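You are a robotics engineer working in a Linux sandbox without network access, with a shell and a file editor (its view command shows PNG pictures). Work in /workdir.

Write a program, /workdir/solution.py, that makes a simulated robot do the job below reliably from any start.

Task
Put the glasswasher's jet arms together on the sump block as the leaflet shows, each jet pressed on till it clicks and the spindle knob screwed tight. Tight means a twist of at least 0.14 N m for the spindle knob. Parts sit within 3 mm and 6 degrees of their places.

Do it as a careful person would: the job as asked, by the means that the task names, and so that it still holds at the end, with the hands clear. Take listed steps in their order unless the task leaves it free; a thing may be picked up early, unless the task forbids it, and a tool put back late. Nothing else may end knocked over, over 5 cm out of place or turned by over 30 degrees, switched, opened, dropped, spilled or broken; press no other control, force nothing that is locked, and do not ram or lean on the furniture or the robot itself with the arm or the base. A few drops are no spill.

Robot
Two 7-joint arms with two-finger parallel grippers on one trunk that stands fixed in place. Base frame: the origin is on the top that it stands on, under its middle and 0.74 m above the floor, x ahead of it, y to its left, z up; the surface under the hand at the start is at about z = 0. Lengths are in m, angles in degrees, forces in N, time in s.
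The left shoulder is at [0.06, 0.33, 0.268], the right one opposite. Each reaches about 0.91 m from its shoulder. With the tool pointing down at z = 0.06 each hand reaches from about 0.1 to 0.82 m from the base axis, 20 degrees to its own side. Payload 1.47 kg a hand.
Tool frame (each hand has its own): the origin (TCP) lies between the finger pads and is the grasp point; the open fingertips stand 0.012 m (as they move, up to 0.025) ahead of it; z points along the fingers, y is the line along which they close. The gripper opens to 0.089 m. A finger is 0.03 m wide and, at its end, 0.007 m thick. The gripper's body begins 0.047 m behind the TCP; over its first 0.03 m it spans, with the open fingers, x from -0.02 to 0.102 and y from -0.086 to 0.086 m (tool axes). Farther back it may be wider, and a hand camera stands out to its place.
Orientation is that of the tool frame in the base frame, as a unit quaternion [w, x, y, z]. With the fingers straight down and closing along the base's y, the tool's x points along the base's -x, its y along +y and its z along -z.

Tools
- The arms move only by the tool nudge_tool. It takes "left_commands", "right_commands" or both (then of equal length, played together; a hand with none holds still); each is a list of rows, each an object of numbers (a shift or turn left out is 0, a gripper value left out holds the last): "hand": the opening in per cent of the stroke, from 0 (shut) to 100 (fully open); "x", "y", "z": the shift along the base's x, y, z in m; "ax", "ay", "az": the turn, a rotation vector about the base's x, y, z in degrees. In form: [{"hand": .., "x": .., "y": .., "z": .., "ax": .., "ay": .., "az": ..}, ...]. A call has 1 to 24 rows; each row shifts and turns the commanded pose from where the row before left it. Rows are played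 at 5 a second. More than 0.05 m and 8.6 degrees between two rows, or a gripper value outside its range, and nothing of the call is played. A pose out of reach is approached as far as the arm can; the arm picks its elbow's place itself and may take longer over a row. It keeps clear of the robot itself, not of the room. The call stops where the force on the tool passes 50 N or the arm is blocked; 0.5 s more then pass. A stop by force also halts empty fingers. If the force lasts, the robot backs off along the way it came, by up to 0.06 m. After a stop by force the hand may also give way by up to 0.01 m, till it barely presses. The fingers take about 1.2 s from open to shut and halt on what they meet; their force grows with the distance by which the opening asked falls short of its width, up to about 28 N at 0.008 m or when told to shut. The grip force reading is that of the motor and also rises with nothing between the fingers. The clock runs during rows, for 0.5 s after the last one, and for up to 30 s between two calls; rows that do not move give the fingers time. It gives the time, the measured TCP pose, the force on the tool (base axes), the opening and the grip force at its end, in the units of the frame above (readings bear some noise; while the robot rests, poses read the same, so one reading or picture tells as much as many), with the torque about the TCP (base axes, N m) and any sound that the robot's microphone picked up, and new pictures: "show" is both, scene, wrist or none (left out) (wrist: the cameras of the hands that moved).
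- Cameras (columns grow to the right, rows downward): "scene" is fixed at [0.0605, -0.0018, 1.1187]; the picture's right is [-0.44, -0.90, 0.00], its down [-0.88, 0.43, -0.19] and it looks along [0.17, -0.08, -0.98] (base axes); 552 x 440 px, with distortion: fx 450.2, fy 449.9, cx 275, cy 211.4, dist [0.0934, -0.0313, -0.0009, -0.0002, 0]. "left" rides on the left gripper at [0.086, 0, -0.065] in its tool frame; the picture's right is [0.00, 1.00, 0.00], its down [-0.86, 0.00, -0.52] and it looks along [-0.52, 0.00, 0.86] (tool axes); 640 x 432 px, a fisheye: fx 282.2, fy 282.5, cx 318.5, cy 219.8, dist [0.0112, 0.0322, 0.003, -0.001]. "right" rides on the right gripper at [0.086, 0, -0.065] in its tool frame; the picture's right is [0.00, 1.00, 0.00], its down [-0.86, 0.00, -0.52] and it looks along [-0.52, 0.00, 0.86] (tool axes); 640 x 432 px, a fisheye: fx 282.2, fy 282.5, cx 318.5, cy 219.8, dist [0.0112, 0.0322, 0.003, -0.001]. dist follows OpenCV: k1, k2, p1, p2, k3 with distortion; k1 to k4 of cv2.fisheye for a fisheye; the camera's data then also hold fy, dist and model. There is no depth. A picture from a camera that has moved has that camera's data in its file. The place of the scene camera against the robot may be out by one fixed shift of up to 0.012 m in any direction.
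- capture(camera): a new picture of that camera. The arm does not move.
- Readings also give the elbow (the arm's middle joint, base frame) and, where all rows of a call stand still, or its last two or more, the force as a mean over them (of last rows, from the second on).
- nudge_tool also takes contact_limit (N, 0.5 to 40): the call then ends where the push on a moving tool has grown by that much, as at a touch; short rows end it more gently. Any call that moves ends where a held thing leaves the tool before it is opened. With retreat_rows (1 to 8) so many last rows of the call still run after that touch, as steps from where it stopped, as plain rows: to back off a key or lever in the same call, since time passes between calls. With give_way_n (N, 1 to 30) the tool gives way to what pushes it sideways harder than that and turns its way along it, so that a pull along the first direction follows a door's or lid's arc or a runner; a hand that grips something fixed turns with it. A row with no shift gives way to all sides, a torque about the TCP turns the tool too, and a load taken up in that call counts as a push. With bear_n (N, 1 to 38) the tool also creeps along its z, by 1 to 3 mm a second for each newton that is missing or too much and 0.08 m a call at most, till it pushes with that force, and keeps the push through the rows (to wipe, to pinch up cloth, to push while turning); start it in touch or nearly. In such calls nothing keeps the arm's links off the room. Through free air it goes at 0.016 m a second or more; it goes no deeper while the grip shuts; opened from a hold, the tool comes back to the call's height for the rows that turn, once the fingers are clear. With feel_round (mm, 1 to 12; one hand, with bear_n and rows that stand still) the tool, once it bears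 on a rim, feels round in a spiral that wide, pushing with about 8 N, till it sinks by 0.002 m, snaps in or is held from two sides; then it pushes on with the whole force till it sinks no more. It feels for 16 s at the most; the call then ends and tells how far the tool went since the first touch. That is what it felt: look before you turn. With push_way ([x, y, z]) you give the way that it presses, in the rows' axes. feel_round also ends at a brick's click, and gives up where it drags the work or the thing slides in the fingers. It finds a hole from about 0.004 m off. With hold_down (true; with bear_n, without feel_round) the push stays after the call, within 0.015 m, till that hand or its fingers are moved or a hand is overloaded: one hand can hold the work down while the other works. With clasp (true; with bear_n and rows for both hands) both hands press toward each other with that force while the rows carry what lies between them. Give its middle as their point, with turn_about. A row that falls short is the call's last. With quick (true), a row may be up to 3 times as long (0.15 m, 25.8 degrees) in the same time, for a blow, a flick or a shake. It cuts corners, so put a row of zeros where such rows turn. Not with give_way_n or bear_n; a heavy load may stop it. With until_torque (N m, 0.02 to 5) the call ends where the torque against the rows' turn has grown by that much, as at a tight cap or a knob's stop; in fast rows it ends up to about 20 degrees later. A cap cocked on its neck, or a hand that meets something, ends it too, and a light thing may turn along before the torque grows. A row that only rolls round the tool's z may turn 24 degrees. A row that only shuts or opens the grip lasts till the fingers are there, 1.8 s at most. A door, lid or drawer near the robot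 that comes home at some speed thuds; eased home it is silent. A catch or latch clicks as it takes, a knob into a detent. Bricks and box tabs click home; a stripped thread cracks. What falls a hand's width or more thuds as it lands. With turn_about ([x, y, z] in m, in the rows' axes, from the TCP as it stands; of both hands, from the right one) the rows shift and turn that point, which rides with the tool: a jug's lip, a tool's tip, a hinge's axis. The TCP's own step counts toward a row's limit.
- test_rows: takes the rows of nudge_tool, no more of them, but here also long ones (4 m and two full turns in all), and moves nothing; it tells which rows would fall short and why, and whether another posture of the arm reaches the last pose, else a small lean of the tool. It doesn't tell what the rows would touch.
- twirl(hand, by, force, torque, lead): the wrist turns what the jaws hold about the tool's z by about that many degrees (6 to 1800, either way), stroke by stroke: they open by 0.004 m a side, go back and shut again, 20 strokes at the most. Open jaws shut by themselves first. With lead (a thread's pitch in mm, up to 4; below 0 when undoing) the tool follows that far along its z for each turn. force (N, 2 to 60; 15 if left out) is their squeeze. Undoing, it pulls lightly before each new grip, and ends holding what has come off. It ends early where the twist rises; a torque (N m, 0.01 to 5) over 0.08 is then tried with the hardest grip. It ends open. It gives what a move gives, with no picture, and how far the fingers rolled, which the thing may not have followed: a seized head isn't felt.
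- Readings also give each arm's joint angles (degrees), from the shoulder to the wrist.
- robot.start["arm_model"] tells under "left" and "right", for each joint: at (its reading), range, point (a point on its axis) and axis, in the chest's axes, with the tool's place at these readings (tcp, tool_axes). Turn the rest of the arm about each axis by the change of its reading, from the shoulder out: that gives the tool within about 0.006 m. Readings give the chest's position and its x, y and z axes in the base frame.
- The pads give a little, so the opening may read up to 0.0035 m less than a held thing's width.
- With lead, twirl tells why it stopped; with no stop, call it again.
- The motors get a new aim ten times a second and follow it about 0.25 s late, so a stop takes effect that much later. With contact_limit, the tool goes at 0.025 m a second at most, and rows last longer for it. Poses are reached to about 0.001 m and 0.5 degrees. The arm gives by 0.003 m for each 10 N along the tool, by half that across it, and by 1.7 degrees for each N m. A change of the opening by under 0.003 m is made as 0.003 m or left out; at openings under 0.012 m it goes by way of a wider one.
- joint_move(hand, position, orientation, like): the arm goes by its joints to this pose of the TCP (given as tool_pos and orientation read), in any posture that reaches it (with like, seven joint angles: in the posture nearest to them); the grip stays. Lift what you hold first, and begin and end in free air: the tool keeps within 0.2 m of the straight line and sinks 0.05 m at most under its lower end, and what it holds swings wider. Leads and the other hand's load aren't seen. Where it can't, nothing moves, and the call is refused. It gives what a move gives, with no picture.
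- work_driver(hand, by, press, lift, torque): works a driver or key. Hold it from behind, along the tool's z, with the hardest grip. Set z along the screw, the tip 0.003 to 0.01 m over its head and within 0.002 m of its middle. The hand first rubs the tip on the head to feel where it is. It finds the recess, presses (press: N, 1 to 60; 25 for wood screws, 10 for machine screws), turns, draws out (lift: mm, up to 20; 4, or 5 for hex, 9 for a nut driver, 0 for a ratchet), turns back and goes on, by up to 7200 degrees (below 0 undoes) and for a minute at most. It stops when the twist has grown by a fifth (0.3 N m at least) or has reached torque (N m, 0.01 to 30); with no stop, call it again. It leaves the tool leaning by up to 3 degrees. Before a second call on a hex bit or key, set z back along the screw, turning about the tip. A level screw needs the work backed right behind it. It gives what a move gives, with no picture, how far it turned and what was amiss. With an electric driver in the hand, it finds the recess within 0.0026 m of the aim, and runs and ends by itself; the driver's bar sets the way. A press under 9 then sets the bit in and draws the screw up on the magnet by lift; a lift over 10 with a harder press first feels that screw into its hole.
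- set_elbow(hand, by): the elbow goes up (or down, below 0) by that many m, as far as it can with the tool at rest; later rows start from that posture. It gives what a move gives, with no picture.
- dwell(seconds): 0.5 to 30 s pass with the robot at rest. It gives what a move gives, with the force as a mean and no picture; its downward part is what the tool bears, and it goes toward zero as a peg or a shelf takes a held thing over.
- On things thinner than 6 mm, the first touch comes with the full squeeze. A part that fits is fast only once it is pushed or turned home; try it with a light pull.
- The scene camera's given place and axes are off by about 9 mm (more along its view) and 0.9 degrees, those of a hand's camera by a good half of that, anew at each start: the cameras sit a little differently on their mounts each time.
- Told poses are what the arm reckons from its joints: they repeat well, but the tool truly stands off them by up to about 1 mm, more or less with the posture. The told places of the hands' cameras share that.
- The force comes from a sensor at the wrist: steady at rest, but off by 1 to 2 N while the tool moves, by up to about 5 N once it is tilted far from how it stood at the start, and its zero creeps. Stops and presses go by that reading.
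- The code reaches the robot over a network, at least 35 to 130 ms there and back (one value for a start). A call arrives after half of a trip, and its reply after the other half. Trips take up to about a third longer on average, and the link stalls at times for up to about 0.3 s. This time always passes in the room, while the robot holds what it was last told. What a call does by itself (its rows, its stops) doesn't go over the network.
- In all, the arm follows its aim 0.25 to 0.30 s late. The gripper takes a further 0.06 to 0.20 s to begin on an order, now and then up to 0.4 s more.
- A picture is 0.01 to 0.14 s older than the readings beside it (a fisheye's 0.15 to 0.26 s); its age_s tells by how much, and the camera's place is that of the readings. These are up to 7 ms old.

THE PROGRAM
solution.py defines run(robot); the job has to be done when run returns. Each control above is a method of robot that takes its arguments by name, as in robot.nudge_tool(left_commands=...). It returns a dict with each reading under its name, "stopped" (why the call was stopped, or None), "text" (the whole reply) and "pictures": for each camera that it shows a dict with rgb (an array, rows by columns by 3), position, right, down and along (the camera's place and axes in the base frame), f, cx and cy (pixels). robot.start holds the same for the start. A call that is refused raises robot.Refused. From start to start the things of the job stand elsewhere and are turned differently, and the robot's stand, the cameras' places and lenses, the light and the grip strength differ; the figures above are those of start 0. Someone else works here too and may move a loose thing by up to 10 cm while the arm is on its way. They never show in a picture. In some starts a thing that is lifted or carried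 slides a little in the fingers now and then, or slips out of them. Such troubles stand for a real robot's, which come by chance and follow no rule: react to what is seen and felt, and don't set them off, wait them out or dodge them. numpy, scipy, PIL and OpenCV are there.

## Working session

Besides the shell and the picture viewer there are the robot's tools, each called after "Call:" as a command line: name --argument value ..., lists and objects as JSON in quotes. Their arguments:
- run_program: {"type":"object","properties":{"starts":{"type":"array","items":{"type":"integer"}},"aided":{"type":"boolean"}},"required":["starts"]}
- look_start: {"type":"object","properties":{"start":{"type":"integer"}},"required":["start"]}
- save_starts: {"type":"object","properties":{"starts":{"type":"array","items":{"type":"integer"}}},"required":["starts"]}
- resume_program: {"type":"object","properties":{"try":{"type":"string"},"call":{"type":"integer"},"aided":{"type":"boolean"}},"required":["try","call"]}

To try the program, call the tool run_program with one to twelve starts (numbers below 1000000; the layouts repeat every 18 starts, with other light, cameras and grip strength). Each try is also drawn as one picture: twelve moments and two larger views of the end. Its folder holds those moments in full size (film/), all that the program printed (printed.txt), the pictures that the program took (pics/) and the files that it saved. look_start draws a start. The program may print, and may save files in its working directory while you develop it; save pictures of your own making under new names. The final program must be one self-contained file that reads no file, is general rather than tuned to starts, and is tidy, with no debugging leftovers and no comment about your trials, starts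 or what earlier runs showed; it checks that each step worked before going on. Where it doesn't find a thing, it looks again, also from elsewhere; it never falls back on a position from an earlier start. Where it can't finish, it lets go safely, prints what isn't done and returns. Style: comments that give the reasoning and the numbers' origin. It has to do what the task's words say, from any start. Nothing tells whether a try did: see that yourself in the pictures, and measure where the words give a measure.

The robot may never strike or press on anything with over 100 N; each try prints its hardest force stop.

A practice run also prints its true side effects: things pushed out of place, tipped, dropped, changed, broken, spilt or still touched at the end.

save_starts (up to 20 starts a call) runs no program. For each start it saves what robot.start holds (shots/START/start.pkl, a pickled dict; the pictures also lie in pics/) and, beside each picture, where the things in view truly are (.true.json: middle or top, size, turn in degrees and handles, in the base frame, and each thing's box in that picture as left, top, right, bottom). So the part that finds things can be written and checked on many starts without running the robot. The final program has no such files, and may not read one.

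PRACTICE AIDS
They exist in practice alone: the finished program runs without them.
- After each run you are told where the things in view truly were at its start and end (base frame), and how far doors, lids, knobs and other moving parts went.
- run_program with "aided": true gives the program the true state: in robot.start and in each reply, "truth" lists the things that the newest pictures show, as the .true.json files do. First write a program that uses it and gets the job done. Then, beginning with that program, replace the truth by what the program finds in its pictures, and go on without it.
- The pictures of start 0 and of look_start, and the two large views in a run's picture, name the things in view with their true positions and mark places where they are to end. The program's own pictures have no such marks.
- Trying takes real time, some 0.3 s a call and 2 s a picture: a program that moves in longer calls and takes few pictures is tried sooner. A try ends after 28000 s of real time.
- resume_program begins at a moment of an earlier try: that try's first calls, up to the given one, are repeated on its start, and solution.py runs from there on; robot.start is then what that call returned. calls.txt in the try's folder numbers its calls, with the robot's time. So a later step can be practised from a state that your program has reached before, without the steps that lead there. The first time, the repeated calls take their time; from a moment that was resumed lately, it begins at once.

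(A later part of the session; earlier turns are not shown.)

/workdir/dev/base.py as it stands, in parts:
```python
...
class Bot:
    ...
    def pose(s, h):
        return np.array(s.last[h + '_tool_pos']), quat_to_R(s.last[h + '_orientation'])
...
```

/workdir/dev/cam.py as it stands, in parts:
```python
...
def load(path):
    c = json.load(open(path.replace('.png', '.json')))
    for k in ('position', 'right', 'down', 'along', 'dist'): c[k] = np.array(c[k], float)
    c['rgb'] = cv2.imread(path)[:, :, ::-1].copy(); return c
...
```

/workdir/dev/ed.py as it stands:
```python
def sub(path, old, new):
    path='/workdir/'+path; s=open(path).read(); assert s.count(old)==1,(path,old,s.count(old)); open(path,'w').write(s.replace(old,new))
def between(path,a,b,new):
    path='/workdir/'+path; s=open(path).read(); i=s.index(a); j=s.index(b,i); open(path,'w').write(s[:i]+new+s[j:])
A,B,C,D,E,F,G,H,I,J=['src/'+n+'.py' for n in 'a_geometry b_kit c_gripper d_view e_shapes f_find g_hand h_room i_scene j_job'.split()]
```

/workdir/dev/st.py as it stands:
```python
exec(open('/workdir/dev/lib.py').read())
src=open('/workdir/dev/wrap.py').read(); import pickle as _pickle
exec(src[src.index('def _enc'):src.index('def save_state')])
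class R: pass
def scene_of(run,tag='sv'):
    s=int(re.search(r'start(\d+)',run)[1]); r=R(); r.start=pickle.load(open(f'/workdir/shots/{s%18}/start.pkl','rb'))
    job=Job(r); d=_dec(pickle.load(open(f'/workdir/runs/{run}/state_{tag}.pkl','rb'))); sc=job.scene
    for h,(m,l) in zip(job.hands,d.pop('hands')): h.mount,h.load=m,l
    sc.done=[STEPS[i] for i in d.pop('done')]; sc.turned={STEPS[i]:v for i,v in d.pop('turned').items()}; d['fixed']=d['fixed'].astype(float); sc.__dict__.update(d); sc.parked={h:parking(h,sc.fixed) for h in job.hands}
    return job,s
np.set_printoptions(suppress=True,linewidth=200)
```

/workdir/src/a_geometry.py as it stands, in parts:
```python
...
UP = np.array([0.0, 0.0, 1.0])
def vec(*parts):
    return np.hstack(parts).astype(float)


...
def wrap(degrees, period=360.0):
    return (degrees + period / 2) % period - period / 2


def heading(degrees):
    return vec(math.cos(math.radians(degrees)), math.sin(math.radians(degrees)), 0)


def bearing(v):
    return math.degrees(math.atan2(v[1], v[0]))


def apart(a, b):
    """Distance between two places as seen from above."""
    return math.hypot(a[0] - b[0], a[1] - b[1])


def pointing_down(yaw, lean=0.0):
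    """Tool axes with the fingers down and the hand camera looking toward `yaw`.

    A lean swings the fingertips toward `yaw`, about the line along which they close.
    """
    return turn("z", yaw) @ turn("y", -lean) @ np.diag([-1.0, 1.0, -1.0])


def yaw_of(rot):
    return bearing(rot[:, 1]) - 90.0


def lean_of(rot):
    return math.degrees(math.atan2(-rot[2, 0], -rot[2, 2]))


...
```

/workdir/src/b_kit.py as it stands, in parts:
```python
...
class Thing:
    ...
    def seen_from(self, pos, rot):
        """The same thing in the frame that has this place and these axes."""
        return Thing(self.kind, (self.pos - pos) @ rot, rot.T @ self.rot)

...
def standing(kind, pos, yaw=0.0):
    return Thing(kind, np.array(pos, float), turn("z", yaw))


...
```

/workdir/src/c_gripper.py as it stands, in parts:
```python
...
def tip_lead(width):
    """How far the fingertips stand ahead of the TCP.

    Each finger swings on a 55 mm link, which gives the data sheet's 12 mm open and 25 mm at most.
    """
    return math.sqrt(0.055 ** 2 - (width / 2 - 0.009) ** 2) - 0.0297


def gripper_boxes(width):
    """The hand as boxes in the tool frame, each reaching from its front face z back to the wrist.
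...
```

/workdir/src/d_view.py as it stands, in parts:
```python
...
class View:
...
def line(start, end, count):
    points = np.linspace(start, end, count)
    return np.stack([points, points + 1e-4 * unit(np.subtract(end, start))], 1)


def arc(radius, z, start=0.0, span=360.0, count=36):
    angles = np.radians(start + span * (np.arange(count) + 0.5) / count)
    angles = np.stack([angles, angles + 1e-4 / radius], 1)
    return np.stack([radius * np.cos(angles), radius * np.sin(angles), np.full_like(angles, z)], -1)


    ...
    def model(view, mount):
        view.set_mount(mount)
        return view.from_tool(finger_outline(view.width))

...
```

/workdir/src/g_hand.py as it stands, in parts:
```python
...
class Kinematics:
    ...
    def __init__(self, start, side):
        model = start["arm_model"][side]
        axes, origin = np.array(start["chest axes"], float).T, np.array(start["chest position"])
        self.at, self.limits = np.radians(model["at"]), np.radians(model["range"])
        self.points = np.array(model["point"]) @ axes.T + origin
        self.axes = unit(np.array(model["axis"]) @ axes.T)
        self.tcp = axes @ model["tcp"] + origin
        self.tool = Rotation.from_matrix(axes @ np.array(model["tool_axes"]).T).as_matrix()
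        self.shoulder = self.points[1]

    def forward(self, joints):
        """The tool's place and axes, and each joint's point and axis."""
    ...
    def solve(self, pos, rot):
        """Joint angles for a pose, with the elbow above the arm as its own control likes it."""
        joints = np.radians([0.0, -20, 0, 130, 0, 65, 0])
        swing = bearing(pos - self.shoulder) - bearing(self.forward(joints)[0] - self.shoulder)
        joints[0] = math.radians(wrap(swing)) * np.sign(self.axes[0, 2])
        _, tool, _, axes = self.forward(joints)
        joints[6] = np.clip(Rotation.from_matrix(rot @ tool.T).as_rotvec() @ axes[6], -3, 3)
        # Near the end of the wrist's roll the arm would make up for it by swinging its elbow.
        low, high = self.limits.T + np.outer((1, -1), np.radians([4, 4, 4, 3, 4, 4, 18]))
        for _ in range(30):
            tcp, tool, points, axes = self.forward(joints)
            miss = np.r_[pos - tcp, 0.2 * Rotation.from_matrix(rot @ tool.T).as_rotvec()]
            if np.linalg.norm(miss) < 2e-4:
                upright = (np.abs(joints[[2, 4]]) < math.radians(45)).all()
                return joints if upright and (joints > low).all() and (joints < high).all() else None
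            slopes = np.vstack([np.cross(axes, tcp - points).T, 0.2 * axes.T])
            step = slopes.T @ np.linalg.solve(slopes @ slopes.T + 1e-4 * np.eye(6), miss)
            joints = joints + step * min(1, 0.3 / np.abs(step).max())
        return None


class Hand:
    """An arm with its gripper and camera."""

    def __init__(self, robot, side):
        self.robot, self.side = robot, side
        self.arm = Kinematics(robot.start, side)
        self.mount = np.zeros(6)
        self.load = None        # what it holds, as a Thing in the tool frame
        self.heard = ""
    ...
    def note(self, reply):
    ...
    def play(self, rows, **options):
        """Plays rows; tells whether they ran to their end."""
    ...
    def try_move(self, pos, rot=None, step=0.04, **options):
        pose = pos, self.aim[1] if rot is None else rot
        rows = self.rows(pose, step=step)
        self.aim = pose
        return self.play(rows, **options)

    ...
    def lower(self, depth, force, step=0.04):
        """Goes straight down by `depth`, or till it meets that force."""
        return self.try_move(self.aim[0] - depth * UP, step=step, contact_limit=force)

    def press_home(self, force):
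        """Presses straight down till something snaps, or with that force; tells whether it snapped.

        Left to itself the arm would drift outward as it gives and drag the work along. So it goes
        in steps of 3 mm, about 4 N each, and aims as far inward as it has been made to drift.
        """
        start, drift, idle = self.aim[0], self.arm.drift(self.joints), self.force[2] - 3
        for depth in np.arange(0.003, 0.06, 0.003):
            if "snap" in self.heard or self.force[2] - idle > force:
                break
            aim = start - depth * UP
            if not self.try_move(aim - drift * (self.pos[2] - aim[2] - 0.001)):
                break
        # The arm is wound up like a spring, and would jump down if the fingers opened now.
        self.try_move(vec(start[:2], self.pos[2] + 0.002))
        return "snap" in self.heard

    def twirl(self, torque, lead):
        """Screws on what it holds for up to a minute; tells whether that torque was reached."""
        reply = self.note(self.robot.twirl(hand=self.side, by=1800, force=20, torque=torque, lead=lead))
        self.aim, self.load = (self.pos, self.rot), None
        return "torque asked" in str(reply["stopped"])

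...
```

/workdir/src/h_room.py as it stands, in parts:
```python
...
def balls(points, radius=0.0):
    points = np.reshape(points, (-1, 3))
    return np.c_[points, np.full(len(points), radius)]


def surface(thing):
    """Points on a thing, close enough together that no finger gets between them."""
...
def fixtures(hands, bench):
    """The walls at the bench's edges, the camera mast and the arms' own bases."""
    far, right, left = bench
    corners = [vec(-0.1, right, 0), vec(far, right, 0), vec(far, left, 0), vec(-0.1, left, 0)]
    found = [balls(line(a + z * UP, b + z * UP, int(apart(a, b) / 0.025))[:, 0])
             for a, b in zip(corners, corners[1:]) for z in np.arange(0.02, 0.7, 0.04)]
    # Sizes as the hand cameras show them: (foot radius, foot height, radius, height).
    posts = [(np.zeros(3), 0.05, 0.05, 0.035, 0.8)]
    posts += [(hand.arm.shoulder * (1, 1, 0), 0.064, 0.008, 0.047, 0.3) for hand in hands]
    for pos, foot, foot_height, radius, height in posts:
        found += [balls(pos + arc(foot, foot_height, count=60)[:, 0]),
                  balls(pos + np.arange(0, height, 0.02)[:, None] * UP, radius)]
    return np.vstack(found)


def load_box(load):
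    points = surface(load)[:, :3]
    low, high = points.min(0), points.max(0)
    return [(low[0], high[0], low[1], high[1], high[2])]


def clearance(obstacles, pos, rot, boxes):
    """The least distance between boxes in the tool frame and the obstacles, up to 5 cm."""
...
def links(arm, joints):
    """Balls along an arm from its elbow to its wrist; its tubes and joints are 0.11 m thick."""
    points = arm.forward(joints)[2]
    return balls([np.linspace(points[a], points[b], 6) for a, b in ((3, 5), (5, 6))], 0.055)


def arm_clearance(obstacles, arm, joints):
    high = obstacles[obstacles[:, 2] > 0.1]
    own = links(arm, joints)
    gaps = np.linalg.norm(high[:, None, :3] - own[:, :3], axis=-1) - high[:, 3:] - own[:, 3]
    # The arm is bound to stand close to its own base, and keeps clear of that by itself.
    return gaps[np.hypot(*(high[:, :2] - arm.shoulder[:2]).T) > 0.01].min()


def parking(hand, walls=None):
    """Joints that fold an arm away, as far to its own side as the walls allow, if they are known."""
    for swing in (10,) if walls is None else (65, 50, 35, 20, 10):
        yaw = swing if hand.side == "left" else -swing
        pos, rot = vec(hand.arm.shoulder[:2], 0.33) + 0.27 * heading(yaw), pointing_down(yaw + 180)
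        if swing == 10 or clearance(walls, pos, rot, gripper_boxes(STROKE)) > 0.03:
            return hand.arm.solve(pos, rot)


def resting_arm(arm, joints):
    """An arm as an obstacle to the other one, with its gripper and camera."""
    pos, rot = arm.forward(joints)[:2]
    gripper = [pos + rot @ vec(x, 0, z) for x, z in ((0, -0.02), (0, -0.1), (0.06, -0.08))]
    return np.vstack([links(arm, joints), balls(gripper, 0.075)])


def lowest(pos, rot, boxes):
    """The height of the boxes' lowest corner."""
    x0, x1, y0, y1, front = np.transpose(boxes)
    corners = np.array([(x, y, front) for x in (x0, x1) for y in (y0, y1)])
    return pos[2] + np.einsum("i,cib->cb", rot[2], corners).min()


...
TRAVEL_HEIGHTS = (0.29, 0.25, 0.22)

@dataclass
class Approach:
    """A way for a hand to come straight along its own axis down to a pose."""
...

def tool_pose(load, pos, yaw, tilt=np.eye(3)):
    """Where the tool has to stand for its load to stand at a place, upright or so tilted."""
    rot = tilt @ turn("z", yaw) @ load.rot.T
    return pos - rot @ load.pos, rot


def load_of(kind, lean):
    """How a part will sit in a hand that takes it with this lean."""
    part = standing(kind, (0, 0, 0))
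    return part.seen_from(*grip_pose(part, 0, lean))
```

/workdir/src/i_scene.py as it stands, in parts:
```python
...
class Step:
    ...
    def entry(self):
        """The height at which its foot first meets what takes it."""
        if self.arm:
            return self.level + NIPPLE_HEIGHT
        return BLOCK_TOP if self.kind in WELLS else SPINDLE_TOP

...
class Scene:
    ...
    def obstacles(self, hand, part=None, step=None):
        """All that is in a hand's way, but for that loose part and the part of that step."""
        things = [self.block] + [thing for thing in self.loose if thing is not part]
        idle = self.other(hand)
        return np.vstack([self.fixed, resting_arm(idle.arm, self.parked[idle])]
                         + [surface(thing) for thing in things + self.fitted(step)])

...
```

```bash
cd /workdir && python - <<'E'
exec(open('/workdir/dev/st.py').read())
job,_=scene_of('018_start58')
rows=[]
for f in sorted(glob.glob('/workdir/runs/018_start5[5-8]/snap*.pkl'))[::9]:
    r=pickle.load(open(f,'rb')); h='left' if 'left' in f.split('/')[-1] else 'right'
    hand=job.hands[h=='right']; hand.note(r)
    j=hand.arm.solve(hand.pos,hand.rot)
    if j is not None and (abs(lean_of(hand.rot))>6 or len(rows)<6):
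        rows.append(1); print(h[0],hand.pos.round(2),'lean %.0f'%lean_of(hand.rot),np.degrees(hand.joints).round(),np.degrees(j).round())
E
```

```text
l [0.35 0.25 0.28] lean -0 [ 16. -35.  -0. 140.  -0.  76. -74.] [ 15. -35.  -0. 140.   0.  76. -75.]
r [ 0.29 -0.37  0.1 ] lean -0 [ -9. -38.  -0. 173.  -0.  44.   1.] [ -9. -38.   0. 173.  -0.  44.   1.]
r [ 0.32 -0.24  0.29] lean -1 [ 19. -40.  -0. 141.   0.  79. -41.] [ 19. -40.  -0. 141.   0.  79. -41.]
l [0.46 0.34 0.03] lean 0 [ -3.  10.   1. 144.  -0.  26.  84.] [ -2.  10.   0. 144.  -0.  26.  84.]
r [ 0.32 -0.22  0.18] lean -1 [ 24. -35.  -2. 156.   1.  59. -68.] [ 23. -35.  -1. 156.   1.  59. -68.]
r [0.21 0.18 0.08] lean -0 [ 71.  22.   2. 114.  -1.  43.   5.] [ 74.  22.  -0. 115.   0.  43.   4.]
l [ 0.33 -0.07  0.18] lean -9 [ 58.   1.  -3. 126.   7.  46. -42.] [ 57.   1.  -3. 126.   7.  46. -42.]
r [0.17 0.26 0.1 ] lean 28 [ 72.  30.  -0. 101.  38.  49.  76.] [ 76.  31.  -5. 101.  40.  50.  75.]
l [ 0.22 -0.34  0.11] lean 8 [ 57.  59.  35.  55. -22.  73.  94.] [74. 54. -0. 56.  9. 71. 81.]
r [ 0.32 -0.24  0.11] lean 8 [ 14. -24.   1. 161.  10.  46.  58.] [ 21. -24.  -6. 161.   7.  46.  61.]
r [ 0.34 -0.29  0.15] lean -15 [ 14. -29.   4. 158. -16.  55. 112.] [  7. -30.  11. 159. -12.  54. 109.]
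r [ 0.22 -0.23  0.1 ] lean 15 [ 39. -38.   3. 171.  -8.  59. -34.] [ 34. -38.   9. 171.  -5.  58. -36.]
l [ 0.21 -0.23  0.1 ] lean 15 [ 72.  22.   1. 115.  12.  30. 144.] [ 74.  22.  -0. 115.  13.  30. 143.]
r [ 0.31 -0.22  0.21] lean 15 [ 20. -26.   0. 144.   6.  77.  18.] [ 24. -26.  -4. 144.   4.  77.  20.]
r [ 0.31 -0.22  0.2 ] lean -11 [ 24. -49.   3. 163.  -3.  56.  28.] [ 24. -49.   3. 163.  -3.  56.  28.]
r [ 0.21 -0.48  0.08] lean 8 [-42. -32.  -3. 171.  -3.  49.  -2.] [-45. -31.   1. 171.  -0.  48.  -4.]
```

```bash
cd /workdir && python - <<'E'
exec(open('/workdir/dev/ed.py').read())
between(G,'        # Near the end of the wrist\'s roll','class Hand:','''        # Near the end of the wrist's roll, or with the wrist straight, the arm swings its elbow.
        low = np.maximum(self.limits[:, 0] + np.radians([4, 4, 4, 3, 4, 4, 18]),
                         np.radians([-180, -180, -30, -180, -100, 15, -180]))
        high = np.minimum(self.limits[:, 1] - np.radians([4, 4, 4, 3, 4, 4, 18]),
                          np.radians([180, 180, 30, 180, 100, 180, 180]))
        ease = vec(1, 1, 0.3, 1, 1, 1, 1)       # the third joint is the one that swings the elbow
        for _ in range(30):
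            tcp, tool, points, axes = self.forward(joints)
            miss = np.r_[pos - tcp, 0.2 * Rotation.from_matrix(rot @ tool.T).as_rotvec()]
            if np.linalg.norm(miss) < 2e-4:
                return joints if (joints > low).all() and (joints < high).all() else None
            slopes = np.vstack([np.cross(axes, tcp - points).T, 0.2 * axes.T]) * ease
            step = ease * (slopes.T @ np.linalg.solve(slopes @ slopes.T + 1e-4 * np.eye(6), miss))
            joints = joints + step * min(1, 0.3 / np.abs(step).max())
        return None


''')
between(G,'    def press_home','    def twirl','''    def press_home(self, depth, force):
        """Goes down by up to `depth` and presses till something snaps, or with that force.

        Gives whether it snapped, and how far under its first height it ended.
        """
        self.play([{}])
        top, idle, self.heard = self.pos[2], self.force[2], ""
        self.lower(depth, 3, step=0.0015)
        # Left to itself the arm would drift outward as it gives and drag the work along. So it
        # goes in steps of 3 mm, about 4 N each, and aims as far inward as it is made to drift.
        start, drift = self.aim[0], self.arm.drift(self.joints)
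        for push in np.arange(0.003, 0.04, 0.003):
            aim = start - push * UP
            if ("snap" in self.heard or self.force[2] - idle > force or top - self.pos[2] > depth + 0.005
                    or not self.try_move(aim - drift * (self.pos[2] - aim[2] - 0.001))):
                break
        # The arm is wound up like a spring, and would jump down if the fingers opened now.
        bottom = self.pos[2]
        self.try_move(vec(start[:2], bottom + 0.002))
        return "snap" in self.heard, top - bottom

''')
sub(G,'''        self.limits = ''' if False else '''        self.at, self.limits = np.radians(model["at"]), np.radians(model["range"])
''','''        self.at = np.radians(model["at"])
        # Near the end of the wrist's roll, or with the wrist straight, the arm swings its elbow.
        limits = np.array(model["range"]) + np.outer([4, 4, 4, 3, 4, 4, 18], (1, -1))
        limits[[2, 4]], limits[5, 0] = ((-30, 30), (-100, 100)), 15
        self.low, self.high = np.radians(limits).T
''')
between(G,'        # Near the end of the wrist\'s roll, or with the wrist straight, the arm swings its elbow.\n        low =','        ease =','')
sub(G,'(joints > low).all() and (joints < high).all()','(joints > self.low).all() and (joints < self.high).all()')

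# ---- room
between(H,'    # Sizes as the hand cameras show them','def load_box','''    # The mast is 5 cm in radius at its foot. The robot's own control keeps 68 mm from each base.
    found.append(balls(arc(0.05, 0.05, count=60)[:, 0]))
    for pos, radius, height in [(np.zeros(3), 0.035, 0.8)] + [
            (hand.arm.shoulder * (1, 1, 0), 0.066, 0.3) for hand in hands]:
        found.append(balls(pos + np.arange(0, height, 0.015)[:, None] * UP, radius))
    return np.vstack(found)


''')
between(H,'def arm_clearance','def parking','''def arm_clearance(obstacles, arm, joints):
    own = links(arm, joints)
    underside = (own[:, 2] - own[:, 3]).min()
    # The arm is bound to stand close to its own base, and keeps clear of that by itself.
    high = obstacles[(obstacles[:, 2] + obstacles[:, 3] > underside - 0.05)
                     & (np.hypot(*(obstacles[:, :2] - arm.shoulder[:2]).T) > 0.01)]
    gaps = np.linalg.norm(high[:, None, :3] - own[:, :3], axis=-1) - high[:, 3:] - own[:, 3]
    return gaps.min(initial=underside)


''')
between(H,'def resting_arm','def lowest','''def resting_arm(arm, joints):
    """An arm as an obstacle to the other one, with its gripper and camera."""
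    pos, rot, points, _ = arm.forward(joints)
    gripper = [pos + rot @ vec(x, 0, z) for x, z in ((0, -0.02), (0, -0.1), (0.06, -0.08))]
    # The robot's own control keeps 0.135 m from the line between its shoulder and its elbow.
    return np.vstack([balls(np.linspace(arm.shoulder, points[3], 6), 0.13), links(arm, joints),
                      balls(gripper, 0.075)])


''')
between(H,'@dataclass\nclass Approach','def tool_pose','''def way_out(rot):
    """How a hand draws back for each metre that it rises: along its own axis, if that is steep."""
    back = -rot[:, 2]
    return vec(back[:2] / max(back[2], 2 * math.hypot(*back[:2])), 1)


@dataclass
class Approach:
    """A way for a hand to come down to a pose in a straight line."""
    hand: Hand
    pos: np.ndarray
    rot: np.ndarray
    posture: np.ndarray     # the joints at travel height
    opening: float

    def back(self, rise):
        """The place on the way in that lies so much higher."""
        return self.pos + rise * way_out(self.rot)


def posture_over(arm, pos, rot):
    """The joints that hold the tool at travel height, drawn back from a pose."""
    for height in TRAVEL_HEIGHTS:
        joints = arm.solve(pos + (height - pos[2]) * way_out(rot), rot)
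        if joints is not None:
            return joints
    return None


def approaches(hand, poses, opening, obstacles, least=0.002):
    """The poses that a hand can come down to with this opening, the best first.

    `poses` are (place, axes, penalty); a penalty of 1 weighs as much as 1 mm less room.
    """
    rated, boxes = [], gripper_boxes(opening)
    for pos, rot, penalty in poses:
        # The wrist is in the middle of its range when the camera looks back at the shoulder.
        roll = abs(wrap(yaw_of(rot) - bearing(hand.arm.shoulder - pos)))
        if roll < 165 and apart(pos, hand.arm.shoulder) < 0.85 and lowest(pos, rot, boxes[10:]) > 0.008:
            room = clearance(obstacles, pos, rot, boxes)
            if room >= least:
                rated.append((penalty + roll / 60 - 1000 * min(room, 0.012), pos, rot))
    for _, pos, rot in sorted(rated, key=lambda entry: entry[0]):
        joints = hand.arm.solve(pos, rot)
        way = Approach(hand, pos, rot, None if joints is None else posture_over(hand.arm, pos, rot), opening)
        if (way.posture is not None
                and min(arm_clearance(obstacles, hand.arm, at) for at in (joints, way.posture)) > 0.005
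                and min(clearance(obstacles, way.back(rise), rot, boxes)
                        for rise in np.arange(0.03, 0.2, 0.03)) >= least):
            yield way


def grip_pose(part, yaw, lean=0.0):
    """Where the tool has to stand to hold a part by its sides."""
    kind, rot, slant = part.kind, pointing_down(yaw, lean), abs(math.sin(math.radians(lean)))
    tips = rot[:, 2] * tip_lead(2 * kind.radius)
    if part.fallen:
        # Its foot has to stand out past the fingers, so that it can be set down on it.
        along = 0.012 + math.sin(math.radians(part.tilt)) * max(0.0045, kind.height - 0.024)
        return vec(part.pos[:2], 0.0015 + 0.0165 * slant) + along * heading(part.yaw) - tips, rot
    # A leaning finger comes down on one corner, so the part is taken nearer to that corner.
    offset = 0.014 * np.clip(lean / 35, -1, 1)
    return part.pos + (kind.grip + (0.0165 - abs(offset)) * slant) * UP - offset * rot[:, 0] - tips, rot


def landing_pose(load, pos, yaw, lean):
    """Where the tool has to stand for its load to touch the bench with its foot over a place."""
    rot = pointing_down(yaw, lean)
    drop = min((surface(load)[:, :3] @ rot[2]).min(),
               lowest(np.zeros(3), rot, gripper_boxes(2 * load.kind.radius)[:10]) - 0.001)
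    return vec((pos - rot @ load.pos)[:2], -drop), rot


''')
sub(H,'''def load_of(kind, lean):''','''def under_fingertips(kind, lean):
    """A part as it stands to a hand that presses on its top with shut fingers and this lean."""
    rot = pointing_down(0, lean)
    return standing(kind, (0, 0, 0)).seen_from(kind.height * UP - tip_lead(0) * rot[:, 2], rot)


def load_of(kind, lean):''')
E
grep -n "levels = \|edges = join(\*(arc(np.interp" src/h_room.py
```

```text
14:        levels = np.union1d(heights, np.arange(0, kind.height, 0.012))
15:        edges = join(*(arc(np.interp(z, heights, radii), z, count=24) for z in levels))
```

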